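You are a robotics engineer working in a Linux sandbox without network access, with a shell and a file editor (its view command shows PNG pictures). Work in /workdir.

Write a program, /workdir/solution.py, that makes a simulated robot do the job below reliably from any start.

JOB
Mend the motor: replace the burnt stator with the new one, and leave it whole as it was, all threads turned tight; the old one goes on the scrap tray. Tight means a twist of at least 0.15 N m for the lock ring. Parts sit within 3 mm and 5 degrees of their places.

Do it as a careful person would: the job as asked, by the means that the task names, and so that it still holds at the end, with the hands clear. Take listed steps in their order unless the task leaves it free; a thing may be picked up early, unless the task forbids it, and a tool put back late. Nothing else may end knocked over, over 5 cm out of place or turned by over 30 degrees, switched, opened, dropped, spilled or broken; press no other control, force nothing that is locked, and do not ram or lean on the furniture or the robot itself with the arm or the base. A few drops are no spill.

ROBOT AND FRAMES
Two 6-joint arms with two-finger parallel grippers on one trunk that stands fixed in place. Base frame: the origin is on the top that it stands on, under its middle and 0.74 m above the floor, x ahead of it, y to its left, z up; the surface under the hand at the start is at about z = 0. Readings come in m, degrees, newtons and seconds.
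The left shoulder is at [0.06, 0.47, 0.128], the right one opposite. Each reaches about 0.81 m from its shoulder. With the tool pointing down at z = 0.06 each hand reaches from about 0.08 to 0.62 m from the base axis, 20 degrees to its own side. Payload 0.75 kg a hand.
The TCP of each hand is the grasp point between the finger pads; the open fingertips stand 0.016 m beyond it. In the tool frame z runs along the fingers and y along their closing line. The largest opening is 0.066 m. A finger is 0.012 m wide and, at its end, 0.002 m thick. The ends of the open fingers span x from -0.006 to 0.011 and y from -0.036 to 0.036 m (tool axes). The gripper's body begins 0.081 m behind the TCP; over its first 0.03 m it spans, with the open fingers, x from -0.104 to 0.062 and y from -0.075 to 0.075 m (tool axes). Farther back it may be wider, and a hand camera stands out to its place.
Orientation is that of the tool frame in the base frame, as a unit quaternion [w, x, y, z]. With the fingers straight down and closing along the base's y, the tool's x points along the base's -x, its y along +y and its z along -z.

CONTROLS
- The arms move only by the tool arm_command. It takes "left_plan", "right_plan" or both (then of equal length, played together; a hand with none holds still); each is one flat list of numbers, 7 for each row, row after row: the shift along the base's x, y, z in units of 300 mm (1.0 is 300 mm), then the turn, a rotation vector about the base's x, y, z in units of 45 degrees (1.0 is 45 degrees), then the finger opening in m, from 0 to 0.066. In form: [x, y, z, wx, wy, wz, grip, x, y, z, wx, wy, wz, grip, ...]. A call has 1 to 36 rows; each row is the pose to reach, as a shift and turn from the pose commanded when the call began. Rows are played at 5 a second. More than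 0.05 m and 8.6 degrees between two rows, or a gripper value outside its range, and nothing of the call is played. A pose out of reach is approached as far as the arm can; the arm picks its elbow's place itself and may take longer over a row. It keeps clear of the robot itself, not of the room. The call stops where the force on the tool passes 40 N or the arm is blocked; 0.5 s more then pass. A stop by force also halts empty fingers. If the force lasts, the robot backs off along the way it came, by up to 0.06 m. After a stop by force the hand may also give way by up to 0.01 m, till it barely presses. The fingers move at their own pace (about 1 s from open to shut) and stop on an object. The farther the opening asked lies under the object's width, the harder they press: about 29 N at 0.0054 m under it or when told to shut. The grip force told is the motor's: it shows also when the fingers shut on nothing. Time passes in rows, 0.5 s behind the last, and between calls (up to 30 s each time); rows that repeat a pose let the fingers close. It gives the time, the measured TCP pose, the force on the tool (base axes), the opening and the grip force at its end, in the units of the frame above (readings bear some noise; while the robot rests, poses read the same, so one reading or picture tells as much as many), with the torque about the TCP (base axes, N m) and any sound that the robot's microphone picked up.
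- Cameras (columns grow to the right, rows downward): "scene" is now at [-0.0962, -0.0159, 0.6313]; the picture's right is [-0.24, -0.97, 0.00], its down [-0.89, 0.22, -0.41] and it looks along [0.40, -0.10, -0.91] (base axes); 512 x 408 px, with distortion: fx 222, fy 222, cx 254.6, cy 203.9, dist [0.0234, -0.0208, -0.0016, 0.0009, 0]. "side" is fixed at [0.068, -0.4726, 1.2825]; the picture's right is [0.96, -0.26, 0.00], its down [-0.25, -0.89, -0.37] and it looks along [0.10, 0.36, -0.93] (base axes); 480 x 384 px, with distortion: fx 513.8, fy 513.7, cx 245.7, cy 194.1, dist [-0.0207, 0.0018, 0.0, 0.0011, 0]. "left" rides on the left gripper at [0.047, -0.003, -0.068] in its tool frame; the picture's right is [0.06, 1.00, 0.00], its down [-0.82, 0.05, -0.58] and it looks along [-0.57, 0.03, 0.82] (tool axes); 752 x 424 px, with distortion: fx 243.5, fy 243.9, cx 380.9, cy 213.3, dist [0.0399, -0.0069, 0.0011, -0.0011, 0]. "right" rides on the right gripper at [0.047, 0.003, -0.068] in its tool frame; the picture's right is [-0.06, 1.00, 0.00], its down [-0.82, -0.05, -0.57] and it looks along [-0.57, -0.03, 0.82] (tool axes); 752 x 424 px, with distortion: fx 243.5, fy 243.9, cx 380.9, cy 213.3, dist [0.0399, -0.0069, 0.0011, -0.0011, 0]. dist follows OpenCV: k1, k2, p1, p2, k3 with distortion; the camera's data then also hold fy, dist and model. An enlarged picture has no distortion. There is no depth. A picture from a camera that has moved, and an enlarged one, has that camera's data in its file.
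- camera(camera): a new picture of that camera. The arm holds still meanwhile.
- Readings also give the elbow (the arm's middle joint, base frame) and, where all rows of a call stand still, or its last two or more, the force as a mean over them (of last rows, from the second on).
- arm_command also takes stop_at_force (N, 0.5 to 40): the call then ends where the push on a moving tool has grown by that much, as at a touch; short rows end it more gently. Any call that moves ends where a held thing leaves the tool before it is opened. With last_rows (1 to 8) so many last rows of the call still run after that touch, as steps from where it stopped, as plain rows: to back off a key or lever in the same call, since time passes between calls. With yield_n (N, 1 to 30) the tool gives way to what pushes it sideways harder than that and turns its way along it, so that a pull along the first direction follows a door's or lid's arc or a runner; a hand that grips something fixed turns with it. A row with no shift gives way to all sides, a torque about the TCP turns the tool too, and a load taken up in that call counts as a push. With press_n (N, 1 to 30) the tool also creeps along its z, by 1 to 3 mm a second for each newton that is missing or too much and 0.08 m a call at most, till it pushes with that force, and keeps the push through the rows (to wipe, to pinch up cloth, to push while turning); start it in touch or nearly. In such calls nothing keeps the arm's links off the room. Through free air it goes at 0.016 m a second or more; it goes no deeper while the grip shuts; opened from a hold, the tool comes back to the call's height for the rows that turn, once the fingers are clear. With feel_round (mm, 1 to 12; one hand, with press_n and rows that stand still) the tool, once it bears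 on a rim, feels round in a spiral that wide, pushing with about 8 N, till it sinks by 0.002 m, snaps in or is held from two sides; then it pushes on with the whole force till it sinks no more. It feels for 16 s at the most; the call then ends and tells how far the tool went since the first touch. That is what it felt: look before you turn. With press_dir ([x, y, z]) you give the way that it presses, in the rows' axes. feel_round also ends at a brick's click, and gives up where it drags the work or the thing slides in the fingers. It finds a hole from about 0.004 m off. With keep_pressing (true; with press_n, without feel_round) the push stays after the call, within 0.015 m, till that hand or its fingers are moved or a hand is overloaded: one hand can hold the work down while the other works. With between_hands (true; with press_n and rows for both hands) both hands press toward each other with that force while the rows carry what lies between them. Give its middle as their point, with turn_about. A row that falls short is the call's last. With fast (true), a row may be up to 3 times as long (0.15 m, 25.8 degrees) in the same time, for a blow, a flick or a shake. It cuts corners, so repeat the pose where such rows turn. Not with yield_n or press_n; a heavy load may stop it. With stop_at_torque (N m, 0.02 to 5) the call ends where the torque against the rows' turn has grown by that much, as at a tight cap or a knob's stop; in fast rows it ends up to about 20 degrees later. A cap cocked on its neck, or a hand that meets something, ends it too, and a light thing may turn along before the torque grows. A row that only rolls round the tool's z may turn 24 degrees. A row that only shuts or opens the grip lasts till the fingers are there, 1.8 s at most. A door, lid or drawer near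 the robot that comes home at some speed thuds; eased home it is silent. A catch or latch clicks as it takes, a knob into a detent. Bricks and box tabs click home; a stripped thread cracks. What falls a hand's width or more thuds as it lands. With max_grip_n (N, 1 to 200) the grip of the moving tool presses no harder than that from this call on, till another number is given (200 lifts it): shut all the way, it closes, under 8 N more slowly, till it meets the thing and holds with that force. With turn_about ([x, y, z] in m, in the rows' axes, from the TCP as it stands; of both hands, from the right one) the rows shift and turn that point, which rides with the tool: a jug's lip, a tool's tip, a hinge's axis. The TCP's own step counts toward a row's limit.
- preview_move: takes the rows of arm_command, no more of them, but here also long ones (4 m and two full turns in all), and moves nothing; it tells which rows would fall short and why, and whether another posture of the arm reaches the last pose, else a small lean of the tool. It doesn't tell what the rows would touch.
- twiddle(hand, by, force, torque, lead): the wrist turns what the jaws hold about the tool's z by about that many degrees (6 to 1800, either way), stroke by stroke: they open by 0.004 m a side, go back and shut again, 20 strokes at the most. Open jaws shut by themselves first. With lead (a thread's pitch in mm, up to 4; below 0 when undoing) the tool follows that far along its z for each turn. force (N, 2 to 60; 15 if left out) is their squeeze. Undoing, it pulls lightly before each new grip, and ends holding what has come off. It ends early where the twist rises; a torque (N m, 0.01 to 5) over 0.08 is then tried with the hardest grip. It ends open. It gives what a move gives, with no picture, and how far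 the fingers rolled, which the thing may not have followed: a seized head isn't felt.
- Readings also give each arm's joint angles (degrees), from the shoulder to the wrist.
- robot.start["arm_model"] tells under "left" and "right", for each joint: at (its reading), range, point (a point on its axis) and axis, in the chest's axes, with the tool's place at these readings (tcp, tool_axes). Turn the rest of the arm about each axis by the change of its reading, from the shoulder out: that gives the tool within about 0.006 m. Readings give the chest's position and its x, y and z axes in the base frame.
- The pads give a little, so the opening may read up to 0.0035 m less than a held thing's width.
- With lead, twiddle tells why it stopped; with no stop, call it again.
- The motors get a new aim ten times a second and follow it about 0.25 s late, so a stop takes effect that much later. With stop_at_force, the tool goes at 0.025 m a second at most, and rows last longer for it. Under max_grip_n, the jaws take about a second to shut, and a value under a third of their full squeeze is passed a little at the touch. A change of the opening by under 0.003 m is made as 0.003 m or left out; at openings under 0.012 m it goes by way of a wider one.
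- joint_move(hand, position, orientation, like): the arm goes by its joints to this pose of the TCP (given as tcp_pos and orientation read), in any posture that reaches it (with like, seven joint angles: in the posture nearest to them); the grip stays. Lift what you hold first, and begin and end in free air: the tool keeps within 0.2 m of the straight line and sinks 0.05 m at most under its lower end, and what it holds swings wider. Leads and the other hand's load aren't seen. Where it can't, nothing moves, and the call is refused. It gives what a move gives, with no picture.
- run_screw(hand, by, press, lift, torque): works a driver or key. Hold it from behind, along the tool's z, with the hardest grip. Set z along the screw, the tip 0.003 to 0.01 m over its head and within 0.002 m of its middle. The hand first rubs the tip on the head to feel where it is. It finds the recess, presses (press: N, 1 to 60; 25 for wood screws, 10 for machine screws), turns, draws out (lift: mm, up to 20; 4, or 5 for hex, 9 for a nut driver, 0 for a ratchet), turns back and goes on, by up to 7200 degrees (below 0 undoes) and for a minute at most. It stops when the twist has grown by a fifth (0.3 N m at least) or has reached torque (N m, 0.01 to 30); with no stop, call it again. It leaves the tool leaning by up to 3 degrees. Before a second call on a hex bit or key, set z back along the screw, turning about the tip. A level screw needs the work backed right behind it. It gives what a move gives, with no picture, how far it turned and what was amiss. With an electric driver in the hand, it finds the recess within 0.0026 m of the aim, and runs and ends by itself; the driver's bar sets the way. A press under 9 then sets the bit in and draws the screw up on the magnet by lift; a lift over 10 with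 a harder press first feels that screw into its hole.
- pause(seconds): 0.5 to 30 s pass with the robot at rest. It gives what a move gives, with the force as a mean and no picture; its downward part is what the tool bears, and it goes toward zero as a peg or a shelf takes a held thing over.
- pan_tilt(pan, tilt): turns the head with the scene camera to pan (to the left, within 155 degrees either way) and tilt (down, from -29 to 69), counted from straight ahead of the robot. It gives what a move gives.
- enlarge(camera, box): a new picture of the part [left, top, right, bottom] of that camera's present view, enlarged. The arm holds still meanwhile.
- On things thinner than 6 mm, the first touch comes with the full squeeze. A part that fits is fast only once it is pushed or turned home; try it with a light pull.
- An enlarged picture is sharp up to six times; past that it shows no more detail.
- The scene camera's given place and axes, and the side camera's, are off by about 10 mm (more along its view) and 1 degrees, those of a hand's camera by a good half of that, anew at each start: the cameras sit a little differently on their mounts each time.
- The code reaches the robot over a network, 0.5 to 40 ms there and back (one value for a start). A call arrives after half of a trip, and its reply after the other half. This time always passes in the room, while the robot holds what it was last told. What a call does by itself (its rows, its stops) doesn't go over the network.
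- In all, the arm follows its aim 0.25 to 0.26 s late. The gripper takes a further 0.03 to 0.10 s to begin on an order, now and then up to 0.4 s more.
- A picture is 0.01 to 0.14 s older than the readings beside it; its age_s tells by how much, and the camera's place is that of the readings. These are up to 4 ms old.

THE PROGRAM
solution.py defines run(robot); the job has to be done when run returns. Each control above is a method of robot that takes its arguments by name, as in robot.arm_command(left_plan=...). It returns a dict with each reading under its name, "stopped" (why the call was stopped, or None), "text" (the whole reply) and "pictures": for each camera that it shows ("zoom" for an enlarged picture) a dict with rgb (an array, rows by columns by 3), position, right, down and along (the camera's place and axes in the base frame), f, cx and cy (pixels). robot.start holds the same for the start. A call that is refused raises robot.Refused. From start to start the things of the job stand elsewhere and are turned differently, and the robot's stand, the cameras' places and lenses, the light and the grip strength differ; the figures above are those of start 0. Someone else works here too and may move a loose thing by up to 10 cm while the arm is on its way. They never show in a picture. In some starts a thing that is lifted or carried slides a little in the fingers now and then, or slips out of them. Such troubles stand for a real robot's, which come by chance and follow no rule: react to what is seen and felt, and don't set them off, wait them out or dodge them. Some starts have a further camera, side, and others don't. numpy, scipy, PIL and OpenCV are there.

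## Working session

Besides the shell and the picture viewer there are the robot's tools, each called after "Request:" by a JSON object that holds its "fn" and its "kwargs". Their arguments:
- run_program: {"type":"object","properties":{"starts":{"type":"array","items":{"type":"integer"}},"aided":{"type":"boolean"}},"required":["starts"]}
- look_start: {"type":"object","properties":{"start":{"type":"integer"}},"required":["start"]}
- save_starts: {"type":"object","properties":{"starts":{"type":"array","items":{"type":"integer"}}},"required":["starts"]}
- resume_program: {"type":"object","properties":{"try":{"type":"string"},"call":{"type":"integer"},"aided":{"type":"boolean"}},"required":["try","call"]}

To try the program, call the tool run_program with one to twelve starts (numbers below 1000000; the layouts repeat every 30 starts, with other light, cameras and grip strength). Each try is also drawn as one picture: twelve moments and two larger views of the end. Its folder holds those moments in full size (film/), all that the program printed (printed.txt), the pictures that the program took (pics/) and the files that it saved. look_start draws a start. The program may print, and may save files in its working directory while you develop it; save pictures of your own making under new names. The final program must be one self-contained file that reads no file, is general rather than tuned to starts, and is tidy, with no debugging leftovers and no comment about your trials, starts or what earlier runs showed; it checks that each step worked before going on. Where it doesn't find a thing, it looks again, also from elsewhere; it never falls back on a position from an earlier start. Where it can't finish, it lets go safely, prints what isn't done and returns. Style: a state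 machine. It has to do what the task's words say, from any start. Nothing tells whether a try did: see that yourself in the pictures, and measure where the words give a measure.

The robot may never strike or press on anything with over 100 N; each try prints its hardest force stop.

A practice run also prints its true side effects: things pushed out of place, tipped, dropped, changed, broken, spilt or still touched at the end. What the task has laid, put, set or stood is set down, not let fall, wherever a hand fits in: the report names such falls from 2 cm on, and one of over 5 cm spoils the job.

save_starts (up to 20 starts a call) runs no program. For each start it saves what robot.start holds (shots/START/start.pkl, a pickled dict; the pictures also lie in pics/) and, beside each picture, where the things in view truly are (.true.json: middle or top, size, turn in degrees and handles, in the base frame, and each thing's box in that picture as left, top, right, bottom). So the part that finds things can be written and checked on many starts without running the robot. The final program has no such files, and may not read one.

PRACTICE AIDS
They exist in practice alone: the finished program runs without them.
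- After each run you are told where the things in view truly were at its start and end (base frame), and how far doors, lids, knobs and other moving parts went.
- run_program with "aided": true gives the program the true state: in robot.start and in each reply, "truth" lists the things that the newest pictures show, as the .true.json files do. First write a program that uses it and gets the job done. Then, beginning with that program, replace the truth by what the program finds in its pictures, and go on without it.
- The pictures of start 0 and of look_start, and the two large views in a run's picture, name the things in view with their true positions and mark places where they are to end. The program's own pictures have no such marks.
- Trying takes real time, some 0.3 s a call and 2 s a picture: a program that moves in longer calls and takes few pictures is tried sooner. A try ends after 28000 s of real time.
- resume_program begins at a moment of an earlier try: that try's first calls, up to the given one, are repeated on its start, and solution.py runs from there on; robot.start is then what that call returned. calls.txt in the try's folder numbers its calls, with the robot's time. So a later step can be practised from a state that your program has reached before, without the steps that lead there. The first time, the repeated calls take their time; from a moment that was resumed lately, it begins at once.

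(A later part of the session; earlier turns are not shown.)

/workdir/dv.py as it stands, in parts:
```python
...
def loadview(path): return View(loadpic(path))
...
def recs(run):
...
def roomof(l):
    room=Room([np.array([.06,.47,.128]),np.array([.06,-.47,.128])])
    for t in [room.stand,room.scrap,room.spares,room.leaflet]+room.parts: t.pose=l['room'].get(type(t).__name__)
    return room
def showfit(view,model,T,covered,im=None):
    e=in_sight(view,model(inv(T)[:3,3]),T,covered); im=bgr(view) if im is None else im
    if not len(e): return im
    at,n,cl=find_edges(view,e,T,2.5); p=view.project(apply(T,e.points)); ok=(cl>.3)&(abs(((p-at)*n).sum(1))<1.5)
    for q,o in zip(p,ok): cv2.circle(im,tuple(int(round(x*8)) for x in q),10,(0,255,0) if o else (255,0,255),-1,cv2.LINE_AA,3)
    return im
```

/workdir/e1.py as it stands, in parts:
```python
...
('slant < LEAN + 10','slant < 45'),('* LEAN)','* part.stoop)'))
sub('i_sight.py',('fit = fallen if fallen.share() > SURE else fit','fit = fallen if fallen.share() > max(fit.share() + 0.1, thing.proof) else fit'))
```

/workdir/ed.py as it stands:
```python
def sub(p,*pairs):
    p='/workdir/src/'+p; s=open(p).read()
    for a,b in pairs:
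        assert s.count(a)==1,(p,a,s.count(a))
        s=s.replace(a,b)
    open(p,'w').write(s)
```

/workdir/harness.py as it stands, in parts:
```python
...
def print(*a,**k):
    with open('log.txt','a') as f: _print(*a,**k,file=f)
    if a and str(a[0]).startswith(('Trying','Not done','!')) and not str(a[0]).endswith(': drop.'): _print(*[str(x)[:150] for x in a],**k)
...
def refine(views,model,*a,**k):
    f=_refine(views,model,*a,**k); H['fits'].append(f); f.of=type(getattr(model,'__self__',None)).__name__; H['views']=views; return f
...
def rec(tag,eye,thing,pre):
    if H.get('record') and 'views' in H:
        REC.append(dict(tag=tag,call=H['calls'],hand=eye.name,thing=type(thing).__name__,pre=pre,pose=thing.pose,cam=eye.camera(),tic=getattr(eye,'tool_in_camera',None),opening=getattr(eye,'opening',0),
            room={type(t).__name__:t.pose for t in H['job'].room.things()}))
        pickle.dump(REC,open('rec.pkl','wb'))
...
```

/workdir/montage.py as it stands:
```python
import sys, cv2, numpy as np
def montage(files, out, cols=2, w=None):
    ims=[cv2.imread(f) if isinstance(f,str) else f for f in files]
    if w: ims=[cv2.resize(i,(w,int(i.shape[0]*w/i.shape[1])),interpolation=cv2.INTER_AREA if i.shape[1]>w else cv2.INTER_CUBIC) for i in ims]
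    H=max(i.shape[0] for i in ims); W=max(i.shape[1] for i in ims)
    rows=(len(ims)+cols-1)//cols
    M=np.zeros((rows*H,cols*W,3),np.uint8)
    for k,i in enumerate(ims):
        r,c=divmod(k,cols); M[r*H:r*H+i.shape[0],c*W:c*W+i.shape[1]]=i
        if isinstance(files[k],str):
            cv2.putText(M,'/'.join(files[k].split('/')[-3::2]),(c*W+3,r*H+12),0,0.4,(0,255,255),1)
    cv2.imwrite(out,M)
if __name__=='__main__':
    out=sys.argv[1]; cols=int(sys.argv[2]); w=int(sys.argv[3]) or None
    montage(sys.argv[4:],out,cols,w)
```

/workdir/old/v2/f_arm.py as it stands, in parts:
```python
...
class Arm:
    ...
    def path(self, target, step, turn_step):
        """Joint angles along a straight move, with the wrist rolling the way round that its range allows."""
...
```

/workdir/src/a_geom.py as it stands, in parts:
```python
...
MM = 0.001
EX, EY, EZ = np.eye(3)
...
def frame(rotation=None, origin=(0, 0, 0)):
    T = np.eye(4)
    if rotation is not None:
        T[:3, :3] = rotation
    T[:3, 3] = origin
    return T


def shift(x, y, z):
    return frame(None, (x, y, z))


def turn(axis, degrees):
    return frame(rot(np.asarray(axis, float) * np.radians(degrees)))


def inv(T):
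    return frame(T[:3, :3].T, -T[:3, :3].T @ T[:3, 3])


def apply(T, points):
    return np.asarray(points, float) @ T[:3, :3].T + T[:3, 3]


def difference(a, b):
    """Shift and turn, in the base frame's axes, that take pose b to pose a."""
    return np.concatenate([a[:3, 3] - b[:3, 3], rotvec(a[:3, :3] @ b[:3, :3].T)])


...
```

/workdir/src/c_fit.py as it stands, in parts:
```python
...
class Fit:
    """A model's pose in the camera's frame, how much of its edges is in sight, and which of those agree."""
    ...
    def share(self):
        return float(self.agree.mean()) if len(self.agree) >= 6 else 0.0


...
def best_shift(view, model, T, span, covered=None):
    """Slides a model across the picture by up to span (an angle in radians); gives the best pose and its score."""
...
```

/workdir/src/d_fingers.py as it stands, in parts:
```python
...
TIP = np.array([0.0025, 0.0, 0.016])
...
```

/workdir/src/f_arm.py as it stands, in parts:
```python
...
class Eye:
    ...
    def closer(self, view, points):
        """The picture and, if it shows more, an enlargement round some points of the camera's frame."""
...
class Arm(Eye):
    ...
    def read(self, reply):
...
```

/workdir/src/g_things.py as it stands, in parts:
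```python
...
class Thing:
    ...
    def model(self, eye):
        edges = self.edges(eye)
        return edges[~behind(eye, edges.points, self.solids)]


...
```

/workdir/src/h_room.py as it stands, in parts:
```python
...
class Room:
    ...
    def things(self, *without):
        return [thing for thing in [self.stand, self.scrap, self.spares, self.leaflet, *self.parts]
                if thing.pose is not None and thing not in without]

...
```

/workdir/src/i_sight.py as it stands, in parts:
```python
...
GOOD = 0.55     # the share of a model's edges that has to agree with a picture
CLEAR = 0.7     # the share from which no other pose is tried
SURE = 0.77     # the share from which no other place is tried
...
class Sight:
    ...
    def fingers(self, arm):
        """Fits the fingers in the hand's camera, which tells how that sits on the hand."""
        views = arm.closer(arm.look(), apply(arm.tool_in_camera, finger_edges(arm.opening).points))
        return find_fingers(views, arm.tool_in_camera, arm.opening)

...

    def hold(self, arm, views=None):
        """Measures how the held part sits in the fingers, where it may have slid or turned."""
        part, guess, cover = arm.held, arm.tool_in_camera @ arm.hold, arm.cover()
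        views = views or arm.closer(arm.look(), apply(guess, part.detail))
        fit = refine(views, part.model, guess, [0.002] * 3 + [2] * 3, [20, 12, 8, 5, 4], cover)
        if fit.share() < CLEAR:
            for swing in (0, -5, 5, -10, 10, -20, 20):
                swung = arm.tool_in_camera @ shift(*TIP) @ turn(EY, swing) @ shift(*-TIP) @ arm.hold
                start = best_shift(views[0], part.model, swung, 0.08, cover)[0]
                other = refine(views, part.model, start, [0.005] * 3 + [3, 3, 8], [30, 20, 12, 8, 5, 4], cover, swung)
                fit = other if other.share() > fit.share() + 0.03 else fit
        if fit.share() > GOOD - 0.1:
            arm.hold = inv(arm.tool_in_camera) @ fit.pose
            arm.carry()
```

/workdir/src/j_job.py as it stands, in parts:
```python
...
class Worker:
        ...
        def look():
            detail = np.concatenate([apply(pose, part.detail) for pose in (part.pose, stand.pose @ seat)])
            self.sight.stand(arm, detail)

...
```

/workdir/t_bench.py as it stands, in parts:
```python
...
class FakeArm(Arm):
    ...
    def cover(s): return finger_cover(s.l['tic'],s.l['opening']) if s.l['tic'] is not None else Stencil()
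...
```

```bash
cd /workdir; sed -n 148,182p runs/054_start71/log.txt | cut -c1-420; echo ------; grep -n "Trying" -B14 runs/054_start62/log.txt | cut -c1-420 | tail -60
```

```text
  [552] release: l tip=[281.4  -0.2 102.6] roll=14 lean=[ 0.  -9.5] F=[ 1.9 -4.5 -3.6] w=0.0168 part=[282.1  -1.5  57.7] lean 1.6 yaw 38.8
  [554] stand: 0.87/2 corr [ 0.4 -0.3  0.2] [0.2 0.2 0.2] thrust stand [281.4   1.   -0. ] yaw 40.0
  [554] locate: True 0.95/1 shown 1.00 rotor [281.4   1.   60.3] yaw 36.8 moved [0.  0.  2.6]
== GUARD_ON call 554 t=677.7 real 1098s cpu 55s
  [557] fly: miss [ -0.9   0.1 -11.7] l tip=[370.6 469.9 261.7] roll=-0 lean=[-0.5 -0.8] F=[ 5.3 -0.4  3. ] w=0.0316
  [559] fly: miss [-0.5 -1.2  1.1] r tip=[ 444. -447.  175.] roll=-0 lean=[  0.2 -19.9] F=[3.7 1.8 2.7] w=0.0658
  [560] search: right True 0.85/33 shown 0.64 wire guard [ 438.3 -445.2   -1.9] yaw -42.7 moved [-5.2  3.1 -0. ]
  [564] locate: True 0.76/34 shown 0.60 wire guard [ 438.9 -444.1   -1.8] yaw -42.0 moved [0.7 1.1 0.1]
  [571] grip: 45 tilt 20 w 0.024 hold [-0.3  0.   0.3] r tip=[ 438.6 -444.1  126.4] roll=-1 lean=[ -0.5 -20.3] F=[ 2.7  0.1 -0.3] w=0.0232 part=[ 438.9 -444.1   -1.8] lean 0.0 yaw -42.0
  [574] fly: miss [-7.5 -1.2  4.9] r tip=[288.9   1.8 260.3] roll=24 lean=[  0.5 -20.4] F=[-5.5 -8.5 -6.4] w=0.0232 part=[286.6   2.5 132.1] lean 1.0 yaw 39.7
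  [575] hold: 0.29 [ 3.  -1.5  4.7] [0.9 0.9 0.6] r tip=[288.9   1.8 260.3] roll=24 lean=[  0.5 -20.4] F=[-5.5 -8.5 -6.4] w=0.0232 part=[288.    1.2 126.7] lean 0.9 yaw 38.8
  [576] hold: 0.81 [-0.6 -0.3  0.9] [ 0.1 -0.2 -0.1] r tip=[288.9   1.8 260.3] roll=24 lean=[  0.5 -20.4] F=[-5.5 -8.5 -6.4] w=0.0232 part=[288.3   2.1 126.1] lean 0.7 yaw 38.8
  [576] stand: 1.00/11 corr [-0.1  0.6  1. ] [ 0.2 -0.1  0.3] thrust stand [281.4   1.   -0. ] yaw 40.0
  [579] hold: 0.42 [3.3 0.2 5.9] [ 0.4 -0.1  1.4] r tip=[279.1  -5.3 169.5] roll=25 lean=[  0.2 -21.3] F=[2.4 5.2 0.2] w=0.0232 part=[279.1  -3.9  28.7] lean 0.3 yaw 38.5
  [580] hold: 0.80 [-1.3  0.1  0.8] [ 0.3 -0.1  0.8] r tip=[279.1  -5.3 169.5] roll=25 lean=[  0.2 -21.3] F=[2.4 5.2 0.2] w=0.0232 part=[279.1  -2.5  28.4] lean 0.4 yaw 37.7
  [580] stand: 0.90/11 corr [-2.  -1.6 -0.9] [ 0.3 -0.5 -0.3] thrust stand [281.4   1.   -0. ] yaw 40.0
  [585] hold: 0.82 [ 0.1  0.1 -0.1] [-0.1  0.  -0. ] r tip=[280.2  -2.8 171.2] roll=27 lean=[ -0.6 -21.7] F=[-3.3 -6.2 -3.8] w=0.0232 part=[282.1   1.3  30.1] lean 1.2 yaw 39.4
  [585] stand: 0.77/4 corr [ 0.2 -0.2  0. ] [ 0.1 -0.1 -0.1] thrust stand [281.4   1.   -0. ] yaw 40.0
  [596] enter: True (1.5,0.8,5.8)0 (-1.5,-1.0,3.4)-1 (0.7,-2.2,1.0)-0 (0.4,1.5,1.0)0 (-0.1,-0.1,0.4)-0 (0.6,-0.5,-1.1)1 (0.8,-0.3,-2.8)1 (-0.7,0.6,-2.6)-0 (0.9,-0.5,-2.9)0 (-0.2,-0.4,-3.9)1 (-0.0,0.5,-4.1)2
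      [621] heard: snap 'snap'
  [621] feel: True 17.6:1 15.8:1 13.6:2 13.4:2 13.3:6 13.1:8 12.9:10 12.9:11 12.9:12 13.0:13 12.8:14 12.9:16 13.0:17 13.0:17 12.5:19 12.3:18 12.1:19 11.7:18 10.6:21 9.9:22 9.3:22 8.3:27 8.0:26 6.9:26 4.8:22
Trying to push the guard on: the wire guard has slipped off the stand's axis.
== RECOVER call 622 t=749.7 real 1235s cpu 59s
      [624] heard: pop 'pop'
== GUARD_ON call 624 t=752.5 real 1241s cpu 59s
  [626] fly: miss [-2.  -1.7 -3.8] r tip=[283.3   0.8 281.9] roll=28 lean=[ -0.1 -21.1] F=[-5.7 -9.  -8.1] w=0.0232 part=[283.9   3.5 140.8] lean 0.4 yaw 39.9
  [627] hold: 0.39 [0. 0. 0.] [-0.  0. -0.] r tip=[283.3   0.8 281.9] roll=28 lean=[ -0.1 -21.1] F=[-5.7 -9.  -8.1] w=0.0232 part=[283.9   3.5 140.8] lean 0.4 yaw 39.9
  [628] hold: 0.36 [0. 0. 0.] [-0.  0. -0.] r tip=[283.3   0.8 281.9] roll=28 lean=[ -0.1 -21.1] F=[-5.7 -9.  -8.1] w=0.0232 part=[283.9   3.5 140.8] lean 0.4 yaw 39.9
  [628] stand: 0.97/18 corr [-2.4  1.   0.1] [-0.1 -0.1  0.6] thrust stand [281.4   1.   -0. ] yaw 40.0
  [631] hold: 0.35 [0. 0. 0.] [-0.  0. -0.] r tip=[279.7  -5.3 176.1] roll=27 lean=[  0.3 -20.5] F=[ 4.7  9.8 -1.4] w=0.0232 part=[279.3  -4.1  35. ] lean 0.3 yaw 39.5
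  [632] hold: 0.33 [0. 0. 0.] [-0.  0. -0.] r tip=[279.7  -5.3 176.1] roll=27 lean=[  0.3 -20.5] F=[ 4.7  9.8 -1.4] w=0.0232 part=[279.3  -4.1  35. ] lean 0.3 yaw 39.5
  [632] stand: 0.46/27 corr [1.8 3.5 1.5] [-0.  -0.4  0.2] thrust stand [281.4   1.   -0. ] yaw 40.0
  [636] hold: 0.40 [0. 0. 0.] [-0.  0. -0.] r tip=[281.5  -0.5 172.9] roll=28 lean=[  0.3 -20.7] F=[-0.3  0.5  0.9] w=0.0232 part=[281.2   1.2  31.8] lean 0.1 yaw 40.1
Trying to push the guard on: the thrust stand isn't seen where it was expected.
== RECOVER call 636 t=765.6 real 1267s cpu 63s
------
85-  [238] hold: 0.81 [-0.1  0.1  0. ] [0.  0.2 0. ] l tip=[257.1  57.1 104.8] roll=48 lean=[-0.6  0.8] F=[ 1.2 -0.8  1.1] w=0.0298 part=[257.6  56.9 100. ] lean 0.5 yaw 14.0
86-  [238] stand: 0.91/4 corr [ 0.5  0.  -0. ] [0.  0.2 0.1] thrust stand [256.4  58.    0. ] yaw 14.2 <true 0 bel -0>
87-  [241] hold: 0.81 [-0.1  0.   0. ] [0.1 0.3 0. ] l tip=[255.9  58.   99.7] roll=48 lean=[-0.  1.] F=[ 0.9 -1.2  2.1] w=0.0298 part=[256.2  57.9  95. ] lean 0.3 yaw 13.8
88-  [241] stand: 0.91/4 corr [-0.2  0.   0.1] [ 0.  -0.1 -0. ] thrust stand [256.4  58.    0. ] yaw 14.2 <true 0 bel -0>
89-  [248] enter: True (0.2,-0.1,6.8)2 (-0.8,-0.4,4.0)2 (-0.5,-0.1,2.7)2 (-0.6,0.2,0.3)2 (-0.5,-0.4,-1.9)1 (-0.6,0.0,-3.2)2 (-0.2,-0.4,-5.3)4
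90-  [259] feel: True 79.4:3 77.2:4 75.8:3 74.0:2 72.8:3 69.8:2 67.9:2 65.8:2 63.4:3 62.9:8 62.9:10
91-  [262] release: l tip=[255.3  57.2  67.6] roll=48 lean=[0.3 0.4] F=[-1.5  1.  -2.9] w=0.0298 part=[255.7  57.1  63. ] lean 0.5 yaw 13.6
92-  [264] stand: 0.88/2 corr [ 0.2 -0.1  0. ] [0.  0.1 0. ] thrust stand [256.4  58.    0. ] yaw 14.2 <true 0 bel -1>
93-  [264] locate: True 0.84/1 shown 0.89 new stator [256.4  58.   63.1] yaw 14.8 <true 0 bel 1> moved [0.  0.  0.2]
94-== RING_ON call 264 t=379.0 real 604s cpu 45s
95-  [267] fly: miss [  5.7   3.8 -14.7] l tip=[289.1 416.5  65.8] roll=-43 lean=[-2.8 -0.8] F=[ 4.4 -3.4  1.4] w=0.0658
96-  [269] search: left True 0.97/6 shown 1.00 lock ring [294.4 422.7  -1.4] yaw -24.5 moved [-0.4  2.4 -0.5]
97-  [273] locate: True 0.98/1 shown 1.00 lock ring [294.7 421.7  -1.1] yaw -24.5 moved [ 0.4 -0.9  0.4]
98-      [276] stopped in row 2 (left hand): the force on the tool passed its limit at 44 N (the readings are from after the stop); the commanded pose is now the measured one None
99:Trying to put the lock ring on: the left arm was stopped: stopped in row 2 (left hand): the force on the tool passed its limit at 44 N (the readings are from after the stop); the commanded pose is now the measured one.
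--
144-  [537] fly: miss [  1.9   0.6 -10.3] l tip=[158.8 208.3 104.1] roll=-4 lean=[-1.9  0. ] F=[ 1.9 -4.   0.5] w=0.0659
145-  [539] search: left True 0.94/6 shown 1.00 rotor [161.  209.8  -1.1] yaw 19.3 moved [ 0.3  0.8 -0.4]
146-  [543] locate: True 0.90/1 shown 1.00 rotor [160.8 209.2  -0.2] yaw 19.4 moved [-0.2 -0.5  0.9]
147-  [545] grip: 270 tilt 0 w 0.018 hold [ 0.3  0.6 -1. ] l tip=[160.3 208.8  43.3] roll=-2 lean=[ 0. -0.] F=[ 0.7 -0.8  6.2] w=0.0166 part=[160.8 209.2  -0.2] lean 0.0 yaw 19.4
148-  [548] fly: miss [-0.8  0.4  2.2] l tip=[257.6  57.  146.3] roll=78 lean=[ 0.5 -0.4] F=[ 3.5 -9.3  0.8] w=0.0166 part=[257.3  58.  102.8] lean 0.6 yaw 104.3
149-  [550] hold: 0.86 [-0.   0.1  0.5] [-0.  -0.4 -0. ] l tip=[257.6  57.  146.3] roll=78 lean=[ 0.5 -0.4] F=[ 3.5 -9.3  0.8] w=0.0166 part=[257.7  57.6 102.6] lean 1.5 yaw 104.3
150-  [550] stand: 0.82/4 corr [-0.6 -1.5  0.3] [ 0.2 -0.3 -0.3] thrust stand [256.4  58.    0. ] yaw 14.2
151-  [554] hold: 0.85 [ 0.1  0.  -0.1] [-0.2 -0.1 -0. ] l tip=[257.1  59.3 134.1] roll=77 lean=[-0.5  1.1] F=[ 1.  -3.1  1.9] w=0.0166 part=[256.3  58.9  89.2] lean 0.7 yaw 104.0
152-  [554] stand: 0.82/4 corr [ 0.5  0.7 -0.2] [-0.2  0.3  0.1] thrust stand [256.4  58.    0. ] yaw 14.2
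153-  [558] hold: 0.42 [-0.5  0.1  5.7] [-0.5 -1.8  0.4] l tip=[256.9  58.1 131.9] roll=77 lean=[-0.6  0.5] F=[ 1.3 -1.3  2. ] w=0.0166 part=[256.9  58.   80.9] lean 1.3 yaw 103.3
154-  [558] stand: 0.76/11 corr [-0.2 -0.4 -0.2] [ 0.1 -0.1 -0. ] thrust stand [256.4  58.    0. ] yaw 14.2
155-  [569] enter: True (-0.9,-2.3,0.2)3 (-0.8,0.7,-1.3)1 (-1.0,1.1,-1.4)-0 (1.1,-0.1,-1.7)1 (-0.6,1.9,-3.5)-2 (-0.5,0.6,-3.4)-0 (1.0,-2.1,-3.5)1 (0.6,-0.1,-3.6)1 (-0.9,-0.7,-3.7)2 (-0.8,-0.2,-3.9)0 (1.4,1.3,-4.7)2
156-      [591] heard: snap 'snap'
157-  [591] feel: True 74.9:2 72.8:2 71.4:2 69.1:3 67.5:3 65.6:3 64.6:3 62.2:1 60.9:2 58.4:2 56.0:4 55.0:3 54.0:8 54.0:11 53.8:12 53.8:14 53.8:16 53.8:18 53.8:19 53.7:22 52.6:22 51.6:24
158:Trying to push the rotor on: the rotor has slipped off the stand's axis.
--
164-  [599] stand: 0.78/11 corr [ 0.7 -0.7  0.3] [-0.  0. -0.] thrust stand [256.4  58.    0. ] yaw 14.2
165-  [603] hold: 0.83 [ 0.1 -0.  -0.1] [ 0.  -0.1  0. ] l tip=[256.9  59.4 132.1] roll=78 lean=[-0.5  0.7] F=[ 1.  -2.8  2.3] w=0.0166 part=[256.1  59.4  88.5] lean 0.4 yaw 104.0
166-  [603] stand: 0.77/4 corr [-0.4 -0.  -0.2] [ 0.   0.1 -0.1] thrust stand [256.4  58.    0. ] yaw 14.2
167-  [606] hold: 0.83 [ 0.1 -0.  -0.3] [-0.  -0.2 -0. ] l tip=[257.   58.6 130.3] roll=78 lean=[-0.6  0.7] F=[-1.2  0.8  0.9] w=0.0166 part=[256.2  58.5  86.4] lean 0.7 yaw 103.9
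168-  [606] stand: 0.79/4 corr [ 0.2  0.4 -0.1] [ 0. -0. -0.] thrust stand [256.4  58.    0. ] yaw 14.2
169-  [612] enter: True (0.8,-0.3,5.0)1 (0.7,-0.3,2.4)3 (0.3,0.5,-0.5)2 (-0.6,-0.9,-1.2)2 (-0.6,0.6,-3.1)2 (-0.4,0.6,-4.0)-2
170-      [629] heard: snap 'snap'
171-  [629] feel: True 74.8:1 72.6:2 71.9:1 70.1:1 68.0:2 66.4:1 64.4:3 61.1:4 60.0:6 59.7:7 59.6:11 59.6:14 59.5:14 59.7:17 59.7:19 59.6:19 58.6:20
172-  [632] release: l tip=[256.8  57.7 102.3] roll=78 lean=[-1.9  0.8] F=[-2.4  1.  -8.3] w=0.0168 part=[256.2  56.6  58.5] lean 1.7 yaw 104.0
173-  [634] stand: 0.86/2 corr [-0.2  0.   0.2] [-0.1 -0.1 -0. ] thrust stand [256.4  58.    0. ] yaw 14.2
174-  [634] locate: True 0.92/1 shown 1.00 rotor [256.4  58.   60.4] yaw 105.7 moved [0. 0. 2.]
175-== GUARD_ON call 634 t=772.9 real 1250s cpu 56s
176-  [637] fly: miss [0.1 2.2 0.7] l tip=[521.3 490.2 174.9] roll=-1 lean=[ -2.3 -18.1] F=[ 8.2 -0.3  2.1] w=0.0658
177-  [639] search: left False 0.18/468 shown 0.65 wire guard [521.3 492.4  -2.4] yaw 48.5 moved [0. 0. 0.]
178:Trying to push the guard on: the wire guard isn't seen where it was expected.
```

```bash
cd /workdir; cat > t_hold.py <<'EOF'
from t_bench import *
class HArm(FakeArm):
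    def carry(s): pass
def holdcases(pattern,things=None,calls=None):
    for run in sorted(glob.glob(pattern)):
        if not os.path.exists(run+'/rec.pkl'): continue
        for l in recs(run):
            if l['tag']=='hold' and (not things or l['thing'] in things) and (not calls or l['call'] in calls):
                room=roomof(l); th=next(t for t in room.things() if type(t).__name__==l['thing'])
                arm=HArm(l,[loadview(x) for x in l['files']]); arm.held=th; arm.hold=l['pre'].copy(); arm.tool_in_camera=l['tic']
                yield run,l,arm,room,th
EOF
cat > t_x.py <<'EOF'
from t_hold import *
import dv
ims=[]
for pat,calls in (('runs/054_start62',(554,558,599,603)),):
  for run,l,arm,room,th in holdcases(pat,calls=calls):
    vs=arm.vs; guess=arm.tool_in_camera@arm.hold; cover=arm.cover()
    print(l['call'],len(vs))
    for reaches in ([20,12,8,5,4],[8,5,4],[4]):
        f=refine(vs,th.model,guess,[.002]*3+[2]*3,reaches,cover); print('  ',reaches,round(f.share(),2),(difference(inv(arm.tool_in_camera)@f.pose,arm.hold)[:3]*1000).round(1))
    for sl in (-12,-6,0,6,12):
        g=arm.tool_in_camera@shift(0,0,sl*MM)@arm.hold
        f=refine(vs,th.model,g,[.005]*3+[3,3,8],[30,20,12,8,5,4],cover); print('  slide',sl,round(f.share(),2),(difference(inv(arm.tool_in_camera)@f.pose,arm.hold)[:3]*1000).round(1))
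    ims.append(showfit(vs[-1],th.model,guess,cover))
montage(ims,'v/a.png',2,750)
EOF
python3 t_x.py
```

```text
554 2
   [20, 12, 8, 5, 4] 0.85 [ 0.1  0.  -0.1]
   [8, 5, 4] 0.86 [ 0.1  0.  -0.1]
   [4] 0.82 [ 0.1  0.  -0.1]
  slide -12 0.42 [ 2.7  1.1 -4. ]
  slide -6 0.83 [ 0.2  0.  -0.3]
  slide 0 0.85 [ 0.1  0.  -0.2]
  slide 6 0.71 [-0.6  0.1  5.3]
  slide 12 0.44 [-0.9 -0.  12.6]
558 2
   [20, 12, 8, 5, 4] 0.56 [-0.1  0.   0.3]
   [8, 5, 4] 0.81 [ 0.1 -0.  -0.9]
   [4] 0.79 [ 0.1 -0.  -0.3]
  slide -12 0.51 [ 1.9  0.9 -6.5]
  slide -6 0.71 [ 1.   0.4 -0.6]
  slide 0 0.59 [-0.1  0.   0.3]
  slide 6 0.73 [-0.5  0.1  5.9]
  slide 12 0.72 [-0.5  0.1  6.1]
599 2
   [20, 12, 8, 5, 4] 0.68 [ 0.8 -0.  -4.7]
   [8, 5, 4] 0.76 [ 0.2 -0.  -1.9]
   [4] 0.75 [ 0.2  0.  -1.5]
  slide -12 0.89 [ 1.1 -0.  -6.6]
  slide -6 0.93 [ 1.1 -0.  -6.5]
  slide 0 0.9 [ 1.1 -0.  -6.6]
  slide 6 0.68 [ 0.6 -0.1 -4.5]
  slide 12 0.56 [-0.6 -0.   1.6]
603 2
   [20, 12, 8, 5, 4] 0.83 [ 0.1 -0.  -0.1]
   [8, 5, 4] 0.81 [ 0.1 -0.  -0. ]
   [4] 0.84 [ 0.1 -0.  -0.1]
  slide -12 0.23 [ 3.1 -1.7 -6.3]
  slide -6 0.75 [ 0.4 -0.  -0.4]
  slide 0 0.83 [ 0.1 -0.  -0.1]
  slide 6 0.59 [-0.4 -0.   3.8]
  slide 12 0.7 [-0.6  0.   5.8]
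```

View /workdir/v/a.png

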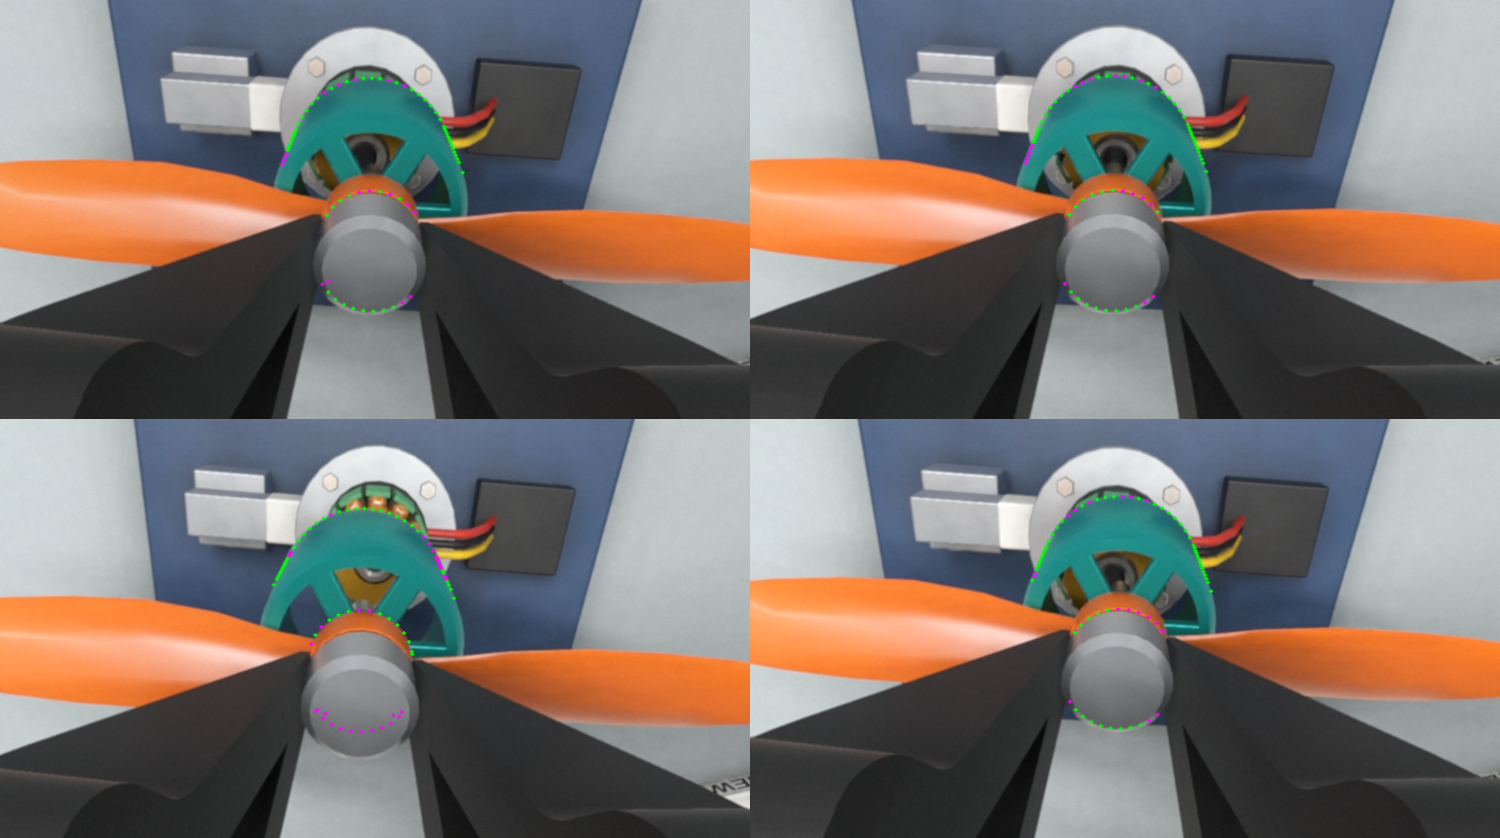

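```bash
cd /workdir; cp -r src old/v8_pre; cat > t_e.py <<'EOF'
from ed import sub
sub('i_sight.py',('''        fit = refine(views, part.model, guess, [0.002] * 3 + [2] * 3, [20, 12, 8, 5, 4], cover)
        if fit.share() < CLEAR:
            for swing in (0, -5, 5, -10, 10, -20, 20):
                swung = arm.tool_in_camera @ shift(*TIP) @ turn(EY, swing) @ shift(*-TIP) @ arm.hold
                start = best_shift(views[0], part.model, swung, 0.08, cover)[0]
                other = refine(views, part.model, start, [0.005] * 3 + [3, 3, 8], [30, 20, 12, 8, 5, 4], cover, swung)
                fit = other if other.share() > fit.share() + 0.03 else fit
''','''        fit = max((refine(views, part.model, guess, [0.002] * 3 + [2] * 3, reaches, cover)
                   for reaches in ([8, 5, 4], [20, 12, 8, 5, 4])), key=Fit.share)
        if fit.share() < SURE:
            slips = [shift(*TIP) @ turn(EY, swing) @ shift(*-TIP) @ arm.hold for swing in (0, -5, 5, -10, 10, -20, 20)]
            slips += [arm.hold @ shift(0, 0, slide * MM) for slide in (-4, 4, -8, 8, -12, 12)]
            for slipped in arm.tool_in_camera @ np.array(slips):
                start = best_shift(views[0], part.model, slipped, 0.08, cover)[0]
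                other = refine(views, part.model, start, [0.005] * 3 + [3, 3, 8], [30, 20, 12, 8, 5, 4], cover, slipped)
                fit = other if other.share() > fit.share() + 0.03 else fit
'''))
EOF
python3 t_e.py
cat > t_x.py <<'EOF'
from t_hold import *
import dv
src=open('old/v7/i_sight.py').read() if os.path.exists('old/v7/i_sight.py') else None
ns=dict(vars(dv)); exec(src,ns); Old=ns['Sight']
def sh(arm,th): return refine(arm.vs,th.model,arm.tool_in_camera@arm.hold,[1e-5]*3+[.01]*3,[4],arm.cover()).share()
n=0; T=[0,0]; stat=collections.defaultdict(list)
for run,l,arm,room,th in holdcases(sys.argv[1]):
    out=[]
    for k,S in enumerate((Old,Sight)):
        arm.hold=l['pre'].copy(); t0=time.time(); S(room).hold(arm,arm.vs); T[k]+=time.time()-t0; out.append((arm.hold,sh(arm,th)))
    d=difference(out[1][0],out[0][0]); n+=1; stat[l['thing'],len(arm.vs)].append((out[0][1],out[1][1]))
    if np.linalg.norm(d[:3])>.001 or np.degrees(np.linalg.norm(d[3:5]))>1.5:
        print(run[-11:],l['call'],l['thing'],len(arm.vs),*[f"{s:.2f} {(difference(h,l['pre'])[:3]*1000).round(1)} {np.degrees(difference(h,l['pre'])[3:]).round(1)} |" for h,s in out],flush=True)
print(n,T)
for k,v in stat.items(): print(k,len(v),np.percentile(v,[0,10,50],axis=0).T.round(2).tolist())
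EOF
ls old/v7 | head -3; (python3 t_x.py 'runs/054_start[67]*' > o1.txt 2>&1 &  python3 t_x.py 'runs/054_start[19]*' > o2.txt 2>&1; wait); cat o1.txt o2.txt
```

```text
a_geom.py
b_view.py
c_fit.py
054_start62 558 Rotor 2 0.71 [-0.5  0.1  5.7] [-0.5 -1.8  0.4] | 0.80 [ 0.1 -0.  -0.9] [-0.4 -0.8  0. ] |
054_start65 41 Guard 2 0.75 [-0.7 -0.8  0.1] [ 0.5 -0.9 -0.1] | 0.79 [ 0.5 -1.5 -0.2] [ 0.8 -0.3  0.1] |
054_start67 547 Guard 1 0.80 [0.7 0.7 0.3] [-0.  -0.7 -0.2] | 0.84 [ 1.2 -0.1 -0.8] [ 0.4 -0.6 -0. ] |
054_start71 575 Guard 1 0.77 [ 3.  -1.5  4.7] [0.9 0.9 0.6] | 0.80 [ 1.9 -1.7  6. ] [ 0.7  0.5 -0.1] |
054_start71 579 Guard 1 0.60 [3.3 0.2 5.9] [ 0.4 -0.1  1.4] | 0.81 [2.3 0.3 6.6] [ 0.7 -0.1  2.2] |
054_start71 636 Guard 1 0.21 [0. 0. 0.] [-0.  0. -0.] | 0.45 [  3.9   0.  -10.1] [-0.5  1.9 -0.4] |
054_start71 654 Guard 1 0.43 [0. 0. 0.] [-0.  0.  0.] | 0.54 [ 2.  -1.6 -4.1] [ 0.2 -0.6  1.4] |
054_start71 654 Guard 1 0.43 [0. 0. 0.] [-0.  0.  0.] | 0.54 [ 2.  -1.6 -4.1] [ 0.2 -0.6  1.4] |
054_start71 658 Guard 1 0.46 [0. 0. 0.] [-0.  0.  0.] | 0.49 [ 1.8  0.2 -2.1] [ 0.5 -0.3  1.4] |
054_start71 658 Guard 1 0.46 [0. 0. 0.] [-0.  0.  0.] | 0.49 [ 1.8  0.2 -2.1] [ 0.5 -0.3  1.4] |
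054_start71 685 Guard 1 0.40 [0. 0. 0.] [-0.  0.  0.] | 0.45 [-0.5  1.  -1.5] [-0.3 -1.4  0.9] |
054_start71 686 Guard 2 0.32 [0. 0. 0.] [-0.  0.  0.] | 0.44 [-0.5  0.1 -1.7] [ 0.1 -1.9  0.4] |
054_start71 690 Guard 1 0.39 [0. 0. 0.] [-0.  0.  0.] | 0.46 [ 0.6 -2.  -3.1] [ 0.8 -1.1  1. ] |
054_start71 690 Guard 1 0.39 [0. 0. 0.] [-0.  0.  0.] | 0.46 [ 0.6 -2.  -3.1] [ 0.8 -1.1  1. ] |
054_start73 641 Guard 1 0.81 [ 2.  -0.8  2.9] [ 0.1 -0.1 -0.1] | 0.91 [ 0.4 -0.6  3.5] [-0.2 -0.8 -0.7] |
054_start77 234 NewStator 2 0.75 [ 0.2  0.1 -0.5] [-0.4  1.1  0.1] | 0.79 [-0.1  0.1 -0.1] [-0.2 -0.5  0.1] |
170 [20.701210021972656, 36.404664516448975]
('Guard', 2) 40 [[0.19, 0.72, 0.81], [0.19, 0.72, 0.81]]
('Rotor', 2) 39 [[0.71, 0.82, 0.91], [0.8, 0.82, 0.91]]
('Ring', 2) 36 [[0.81, 0.86, 0.91], [0.81, 0.86, 0.91]]
('OldStator', 2) 9 [[0.89, 0.94, 0.97], [0.89, 0.94, 0.97]]
('NewStator', 2) 27 [[0.72, 0.75, 0.81], [0.72, 0.77, 0.81]]
('Guard', 1) 18 [[0.21, 0.23, 0.45], [0.21, 0.38, 0.49]]
('Ring', 1) 1 [[0.95, 0.95, 0.95], [0.95, 0.95, 0.95]]
54_start104 602 Guard 1 0.77 [ 0.1  1.5 -0. ] [-0.6 -0.8  0.4] | 0.83 [ 2.8  1.1 -1.5] [-0.5  0.4  0.1] |
54 [3.678060293197632, 6.868042707443237]
('Guard', 2) 15 [[0.78, 0.79, 0.84], [0.77, 0.78, 0.84]]
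('Rotor', 2) 13 [[0.86, 0.89, 0.94], [0.86, 0.9, 0.93]]
('Ring', 2) 12 [[0.8, 0.84, 0.94], [0.8, 0.84, 0.94]]
('OldStator', 2) 3 [[0.97, 0.98, 0.98], [0.97, 0.98, 0.98]]
('NewStator', 2) 9 [[0.75, 0.75, 0.81], [0.75, 0.75, 0.81]]
('Guard', 1) 2 [[0.77, 0.78, 0.81], [0.83, 0.84, 0.84]]
```

```bash
cd /workdir; cat > t_x.py <<'EOF'
from t_hold import *
ims=[]
for run,l,arm,room,th in holdcases('runs/054_start71',calls=(585,628,632,651)):
    vs=arm.vs; guess=arm.tool_in_camera@arm.hold; cover=arm.cover(); print(l['call'],len(vs)); res=[]
    for sl in (0,4,8,12,16):
      for sw in (0,-4,4,-8,8):
        g=arm.tool_in_camera@shift(*TIP)@turn(EY,sw)@shift(*-TIP)@arm.hold@shift(0,0,sl*MM)
        for bs in (0,1):
          st=best_shift(vs[0],th.model,g,.08,cover)[0] if bs else g
          f=refine(vs,th.model,st,[.005]*3+[3,3,8],[30,20,12,8,5,4],cover,g); d=difference(inv(arm.tool_in_camera)@f.pose,arm.hold)
          res.append((f.share(),sl,sw,bs,(d[:3]*1000).round(1),np.degrees(d[3:]).round(1),f))
    res.sort(key=lambda r:-r[0])
    for r in res[:5]: print('   ',round(r[0],2),*r[1:6])
    ims.append(showfit(vs[-1],th.model,res[0][-1].pose,cover))
montage(ims,'v/a.png',2,750)
EOF
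python3 t_x.py
```

```text
585 2
    0.87 0 0 0 [-0.6 -0.1  0.3] [ 0.1 -0.2  0.3]
    0.86 4 0 1 [ 1.4  0.  -0.9] [0.1 0.7 0.4]
    0.86 0 0 1 [-0.6 -0.1  0.3] [ 0.1 -0.2  0.3]
    0.77 8 -4 1 [-1.3 -0.8 -0.1] [ 0.4 -0.6  0.2]
    0.67 0 -4 0 [-4.6 -0.7  1.7] [ 0.4 -2.1  0.2]
628 2
    0.75 12 4 1 [  8.4   1.5 -14. ] [-0.7  3.7 -0.2]
    0.53 12 8 1 [ 14.    0.7 -16.7] [-0.1  6.7  0.2]
    0.47 16 4 1 [ 10.1  -2.4 -16. ] [ 0.2  5.  -0.8]
    0.47 8 4 0 [  6.7   1.2 -11.9] [-0.7  4.8 -0.1]
    0.46 16 8 1 [ 14.1  -2.1 -17.9] [ 0.2  7.  -0.5]
632 2
    0.74 12 4 1 [  8.4   1.3 -14. ] [-0.6  3.7 -0.1]
    0.55 12 8 1 [ 14.    0.8 -16.6] [-0.1  6.4  0.5]
    0.46 8 4 1 [  7.9   1.2 -13.4] [-0.5  4.8  0.6]
    0.44 16 8 1 [ 12.2  -2.1 -17. ] [-0.   6.1 -1.1]
    0.43 4 4 1 [  6.6   1.1 -12. ] [-0.8  4.7 -0.1]
651 2
    0.46 4 4 1 [ 8.2  0.5 -5.9] [-0.4  3.   0.2]
    0.43 0 0 0 [ 0.4 -0.2 -0.6] [ 0.1 -0.1  0.3]
    0.42 0 0 1 [ 0.1  0.3 -1.1] [ 0.  -0.6  0.7]
    0.41 0 4 0 [ 6.8  0.6 -5. ] [-0.3  2.5  0.6]
    0.41 0 4 1 [ 6.8  0.6 -4.9] [-0.3  2.5  0.7]
```

View /workdir/v/a.png

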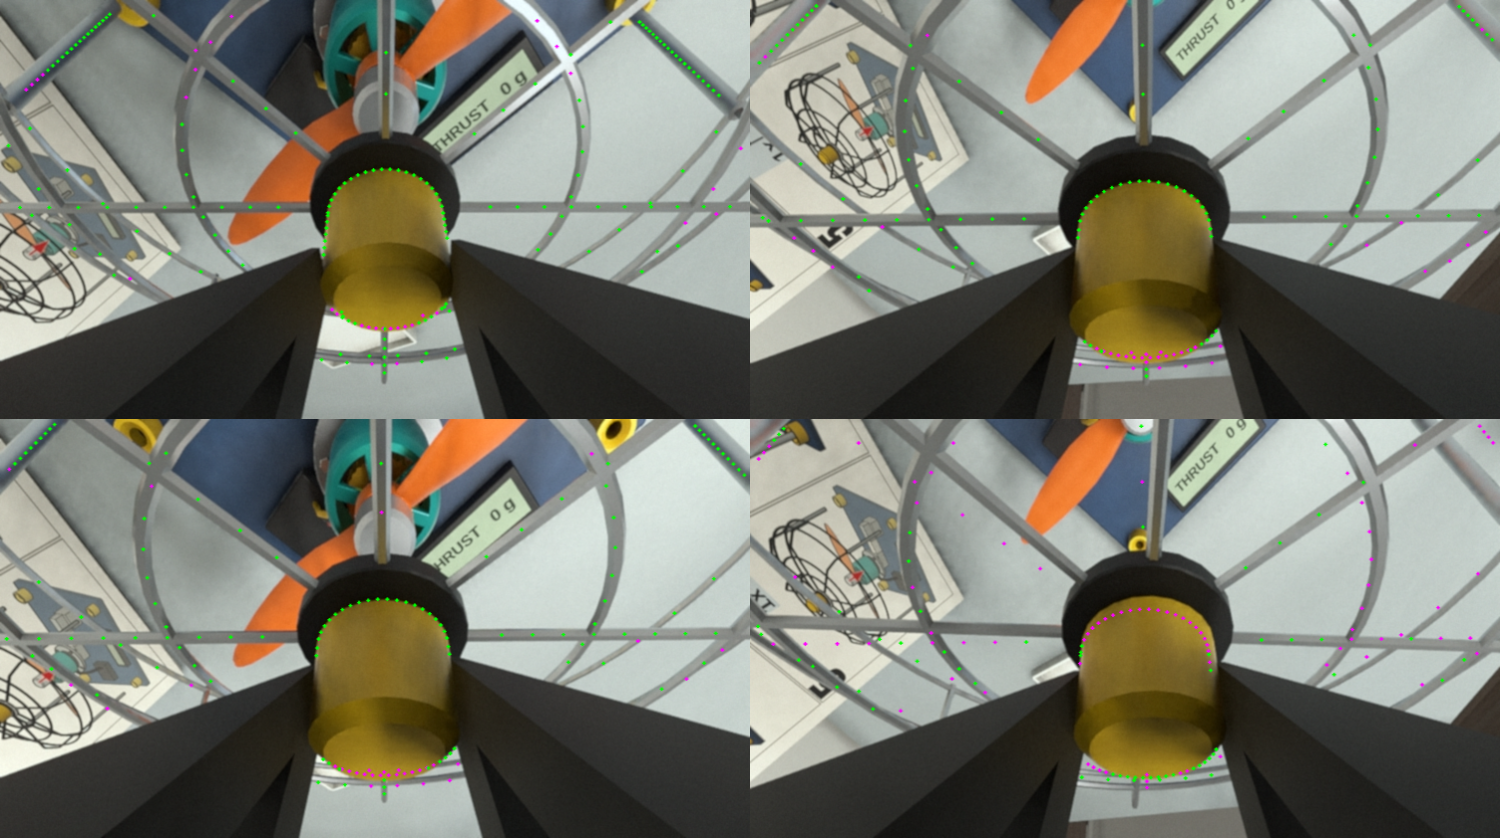

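```bash
cd /workdir; cat > t_e.py <<'EOF'
from ed import sub
s=open('/workdir/src/i_sight.py').read()
i=s.index('    def hold(self, arm, views=None):')
s=s[:i]+'''    def hold(self, arm, views=None):
        """Measures how the held part sits in the fingers. Tells whether it was made out."""
        part, guess, cover = arm.held, arm.tool_in_camera @ arm.hold, arm.cover()
        views = views or arm.closer(arm.look(), apply(guess, part.detail))
        fit = max((refine(views, part.model, guess, [0.002] * 3 + [2] * 3, reaches, cover)
                   for reaches in ([8, 5, 4], [20, 12, 8, 5, 4])), key=Fit.share)
        if fit.share() < SURE:
            other = self.slipped(arm, views, guess, cover)
            fit = other if other.share() > fit.share() + 0.03 else fit
        if fit.share() > GOOD:
            arm.hold = inv(arm.tool_in_camera) @ fit.pose
            arm.carry()
        return fit.share() > GOOD

    def slipped(self, arm, views, guess, cover):
        """The best fit of a held part that may have slid along its axis and swung between the fingers."""
        part, hinge = arm.held, arm.tool_in_camera[:3, 1]

        def body(eye):
            edges = part.model(eye)
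            return edges[edges.colour != "wire"]

        def fit_from(pose, model):
            start = best_shift(views[0], model, pose, 0.08, cover)[0]
            return refine(views, model, start, [0.005] * 3 + [3, 3, 8], [30, 20, 12, 8, 5, 4], cover, pose)

        slid = max((fit_from(guess @ shift(0, 0, slide * MM), body) for slide in range(-15, 16, 5)), key=Fit.share)
        gripped = frame(guess[:3, :3]) @ shift(0, 0, -part.grip)
        return max((fit_from(shift(*apply(pose, part.grip * EZ)) @ turn(hinge, swing) @ gripped, part.model)
                    for pose in (guess, slid.pose) for swing in (0, -4, 4, -8, 8, -13, 13, -20, 20)), key=Fit.share)
'''
open('/workdir/src/i_sight.py','w').write(s)
EOF
python3 t_e.py
cat > t_x.py <<'EOF'
from t_hold import *
import dv
src=open('old/v7/i_sight.py').read()
ns=dict(vars(dv)); exec(src,ns); Old=ns['Sight']
def sh(arm,th): return refine(arm.vs,th.model,arm.tool_in_camera@arm.hold,[1e-5]*3+[.01]*3,[4],arm.cover()).share()
n=0; T=[0,0]; stat=collections.defaultdict(list)
for run,l,arm,room,th in holdcases(sys.argv[1]):
    out=[]
    for k,S in enumerate((Old,Sight)):
        arm.hold=l['pre'].copy(); t0=time.time(); S(room).hold(arm,arm.vs); T[k]+=time.time()-t0; out.append((arm.hold,sh(arm,th)))
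    d=difference(out[1][0],out[0][0]); n+=1; stat[l['thing'],len(arm.vs)].append((out[0][1],out[1][1]))
    if np.linalg.norm(d[:3])>.001 or np.degrees(np.linalg.norm(d[3:5]))>1.5 or out[1][1]<.6:
        print(run[-11:],l['call'],l['thing'],len(arm.vs),*[f"{s:.2f} {(difference(h,l['pre'])[:3]*1000).round(1)} {np.degrees(difference(h,l['pre'])[3:]).round(1)} |" for h,s in out],flush=True)
print(n,T)
for k,v in stat.items(): print(k,len(v),np.percentile(v,[0,10,50],axis=0).T.round(2).tolist())
EOF
(python3 t_x.py 'runs/054_start7*' > o1.txt 2>&1 &  python3 t_x.py 'runs/054_start[169]*' > o2.txt 2>&1; wait); cat o1.txt o2.txt
```

```text
054_start71 575 Guard 1 0.77 [ 3.  -1.5  4.7] [0.9 0.9 0.6] | 0.81 [ 1.9 -1.7  6. ] [ 0.7  0.5 -0.1] |
054_start71 579 Guard 1 0.60 [3.3 0.2 5.9] [ 0.4 -0.1  1.4] | 0.68 [-1.3 -0.   8. ] [ 0.5 -1.8  1.5] |
054_start71 627 Guard 1 0.23 [0. 0. 0.] [-0.  0. -0.] | 0.76 [  9.7   0.6 -15.2] [-0.2  4.3  0.1] |
054_start71 628 Guard 2 0.20 [0. 0. 0.] [-0.  0. -0.] | 0.79 [ 10.    1.  -15.1] [-0.4  4.5  0.1] |
054_start71 631 Guard 1 0.21 [0. 0. 0.] [-0.  0. -0.] | 0.75 [  9.7   0.3 -15.1] [-0.1  4.2  0.1] |
054_start71 632 Guard 2 0.19 [0. 0. 0.] [-0.  0. -0.] | 0.71 [  9.6   0.3 -15. ] [-0.1  4.2  0.1] |
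054_start71 636 Guard 1 0.21 [0. 0. 0.] [-0.  0. -0.] | 0.77 [  9.6   0.5 -15. ] [-0.1  4.2  0.2] |
054_start71 650 Guard 1 0.49 [ 5.5 -0.3 -8.3] [-0.   4.1 -0.2] | 0.61 [  9.2  -0.1 -12.3] [0.4 3.7 0.7] |
054_start71 651 Guard 2 0.45 [0. 0. 0.] [-0.  0.  0.] | 0.58 [ 3.6  0.2 -4. ] [ 0.4 -0.4  0.8] |
054_start71 654 Guard 1 0.43 [0. 0. 0.] [-0.  0.  0.] | 0.60 [ 3.9  0.3 -4.1] [ 0.5 -0.3  1. ] |
054_start71 654 Guard 1 0.43 [0. 0. 0.] [-0.  0.  0.] | 0.60 [ 3.9  0.3 -4.1] [ 0.5 -0.3  1. ] |
054_start71 658 Guard 1 0.46 [0. 0. 0.] [-0.  0.  0.] | 0.62 [ 3.9  0.2 -4.2] [ 0.3 -0.3  0.6] |
054_start71 658 Guard 1 0.46 [0. 0. 0.] [-0.  0.  0.] | 0.62 [ 3.9  0.2 -4.2] [ 0.3 -0.3  0.6] |
054_start71 685 Guard 1 0.40 [0. 0. 0.] [-0.  0.  0.] | 0.53 [-10.1   0.4   1.1] [ 0.3 -6.6  1.1] |
054_start71 686 Guard 2 0.32 [0. 0. 0.] [-0.  0.  0.] | 0.54 [-11.2  -2.4   1.7] [ 0.9 -7.  -0.9] |
054_start71 690 Guard 1 0.39 [0. 0. 0.] [-0.  0.  0.] | 0.57 [ 1.4 -0.3 -3. ] [ 0.6 -1.4  1. ] |
054_start71 690 Guard 1 0.39 [0. 0. 0.] [-0.  0.  0.] | 0.57 [ 1.4 -0.3 -3. ] [ 0.6 -1.4  1. ] |
054_start71 715 Guard 1 0.47 [ 8.7  1.5 -6. ] [-0.8  4.1  0.2] | 0.61 [11.2  2.2 -9.3] [-0.4  3.3  0.9] |
054_start71 728 Guard 1 0.45 [ 6.9  0.3 -4.6] [-0.2  3.   0. ] | 0.58 [ 7.3  0.7 -4.9] [0.9 1.8 1.6] |
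054_start77 234 NewStator 2 0.75 [ 0.2  0.1 -0.5] [-0.4  1.1  0.1] | 0.79 [-0.1  0.1 -0.1] [-0.2 -0.5  0.1] |
85 [13.222280502319336, 39.33858847618103]
('Guard', 2) 20 [[0.19, 0.31, 0.83], [0.54, 0.69, 0.83]]
('Rotor', 2) 16 [[0.8, 0.81, 0.93], [0.8, 0.81, 0.93]]
('Ring', 2) 16 [[0.85, 0.88, 0.92], [0.85, 0.88, 0.92]]
('OldStator', 2) 4 [[0.95, 0.96, 0.98], [0.95, 0.96, 0.98]]
('NewStator', 2) 12 [[0.72, 0.75, 0.81], [0.72, 0.75, 0.81]]
('Guard', 1) 17 [[0.21, 0.22, 0.45], [0.53, 0.57, 0.62]]
54_start104 602 Guard 1 0.77 [ 0.1  1.5 -0. ] [-0.6 -0.8  0.4] | 0.81 [ 1.8  1.1 -0.7] [-0.5 -0.   0.4] |
054_start62 558 Rotor 2 0.71 [-0.5  0.1  5.7] [-0.5 -1.8  0.4] | 0.80 [ 0.1 -0.  -0.9] [-0.4 -0.8  0. ] |
054_start65 41 Guard 2 0.75 [-0.7 -0.8  0.1] [ 0.5 -0.9 -0.1] | 0.80 [ 0.5 -1.4 -0.2] [ 0.8 -0.3  0.1] |
054_start67 547 Guard 1 0.80 [0.7 0.7 0.3] [-0.  -0.7 -0.2] | 0.82 [ 1.2 -0.2 -0.8] [ 0.4 -0.6 -0. ] |
139 [11.074706554412842, 26.22132158279419]
('Guard', 2) 35 [[0.75, 0.77, 0.81], [0.75, 0.77, 0.81]]
('Rotor', 2) 36 [[0.71, 0.84, 0.91], [0.8, 0.85, 0.91]]
('Ring', 2) 32 [[0.8, 0.84, 0.91], [0.8, 0.84, 0.91]]
('OldStator', 2) 8 [[0.89, 0.94, 0.97], [0.89, 0.94, 0.97]]
('NewStator', 2) 24 [[0.75, 0.76, 0.81], [0.75, 0.77, 0.81]]
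('Guard', 1) 3 [[0.77, 0.78, 0.8], [0.81, 0.81, 0.82]]
('Ring', 1) 1 [[0.95, 0.95, 0.95], [0.95, 0.95, 0.95]]
```

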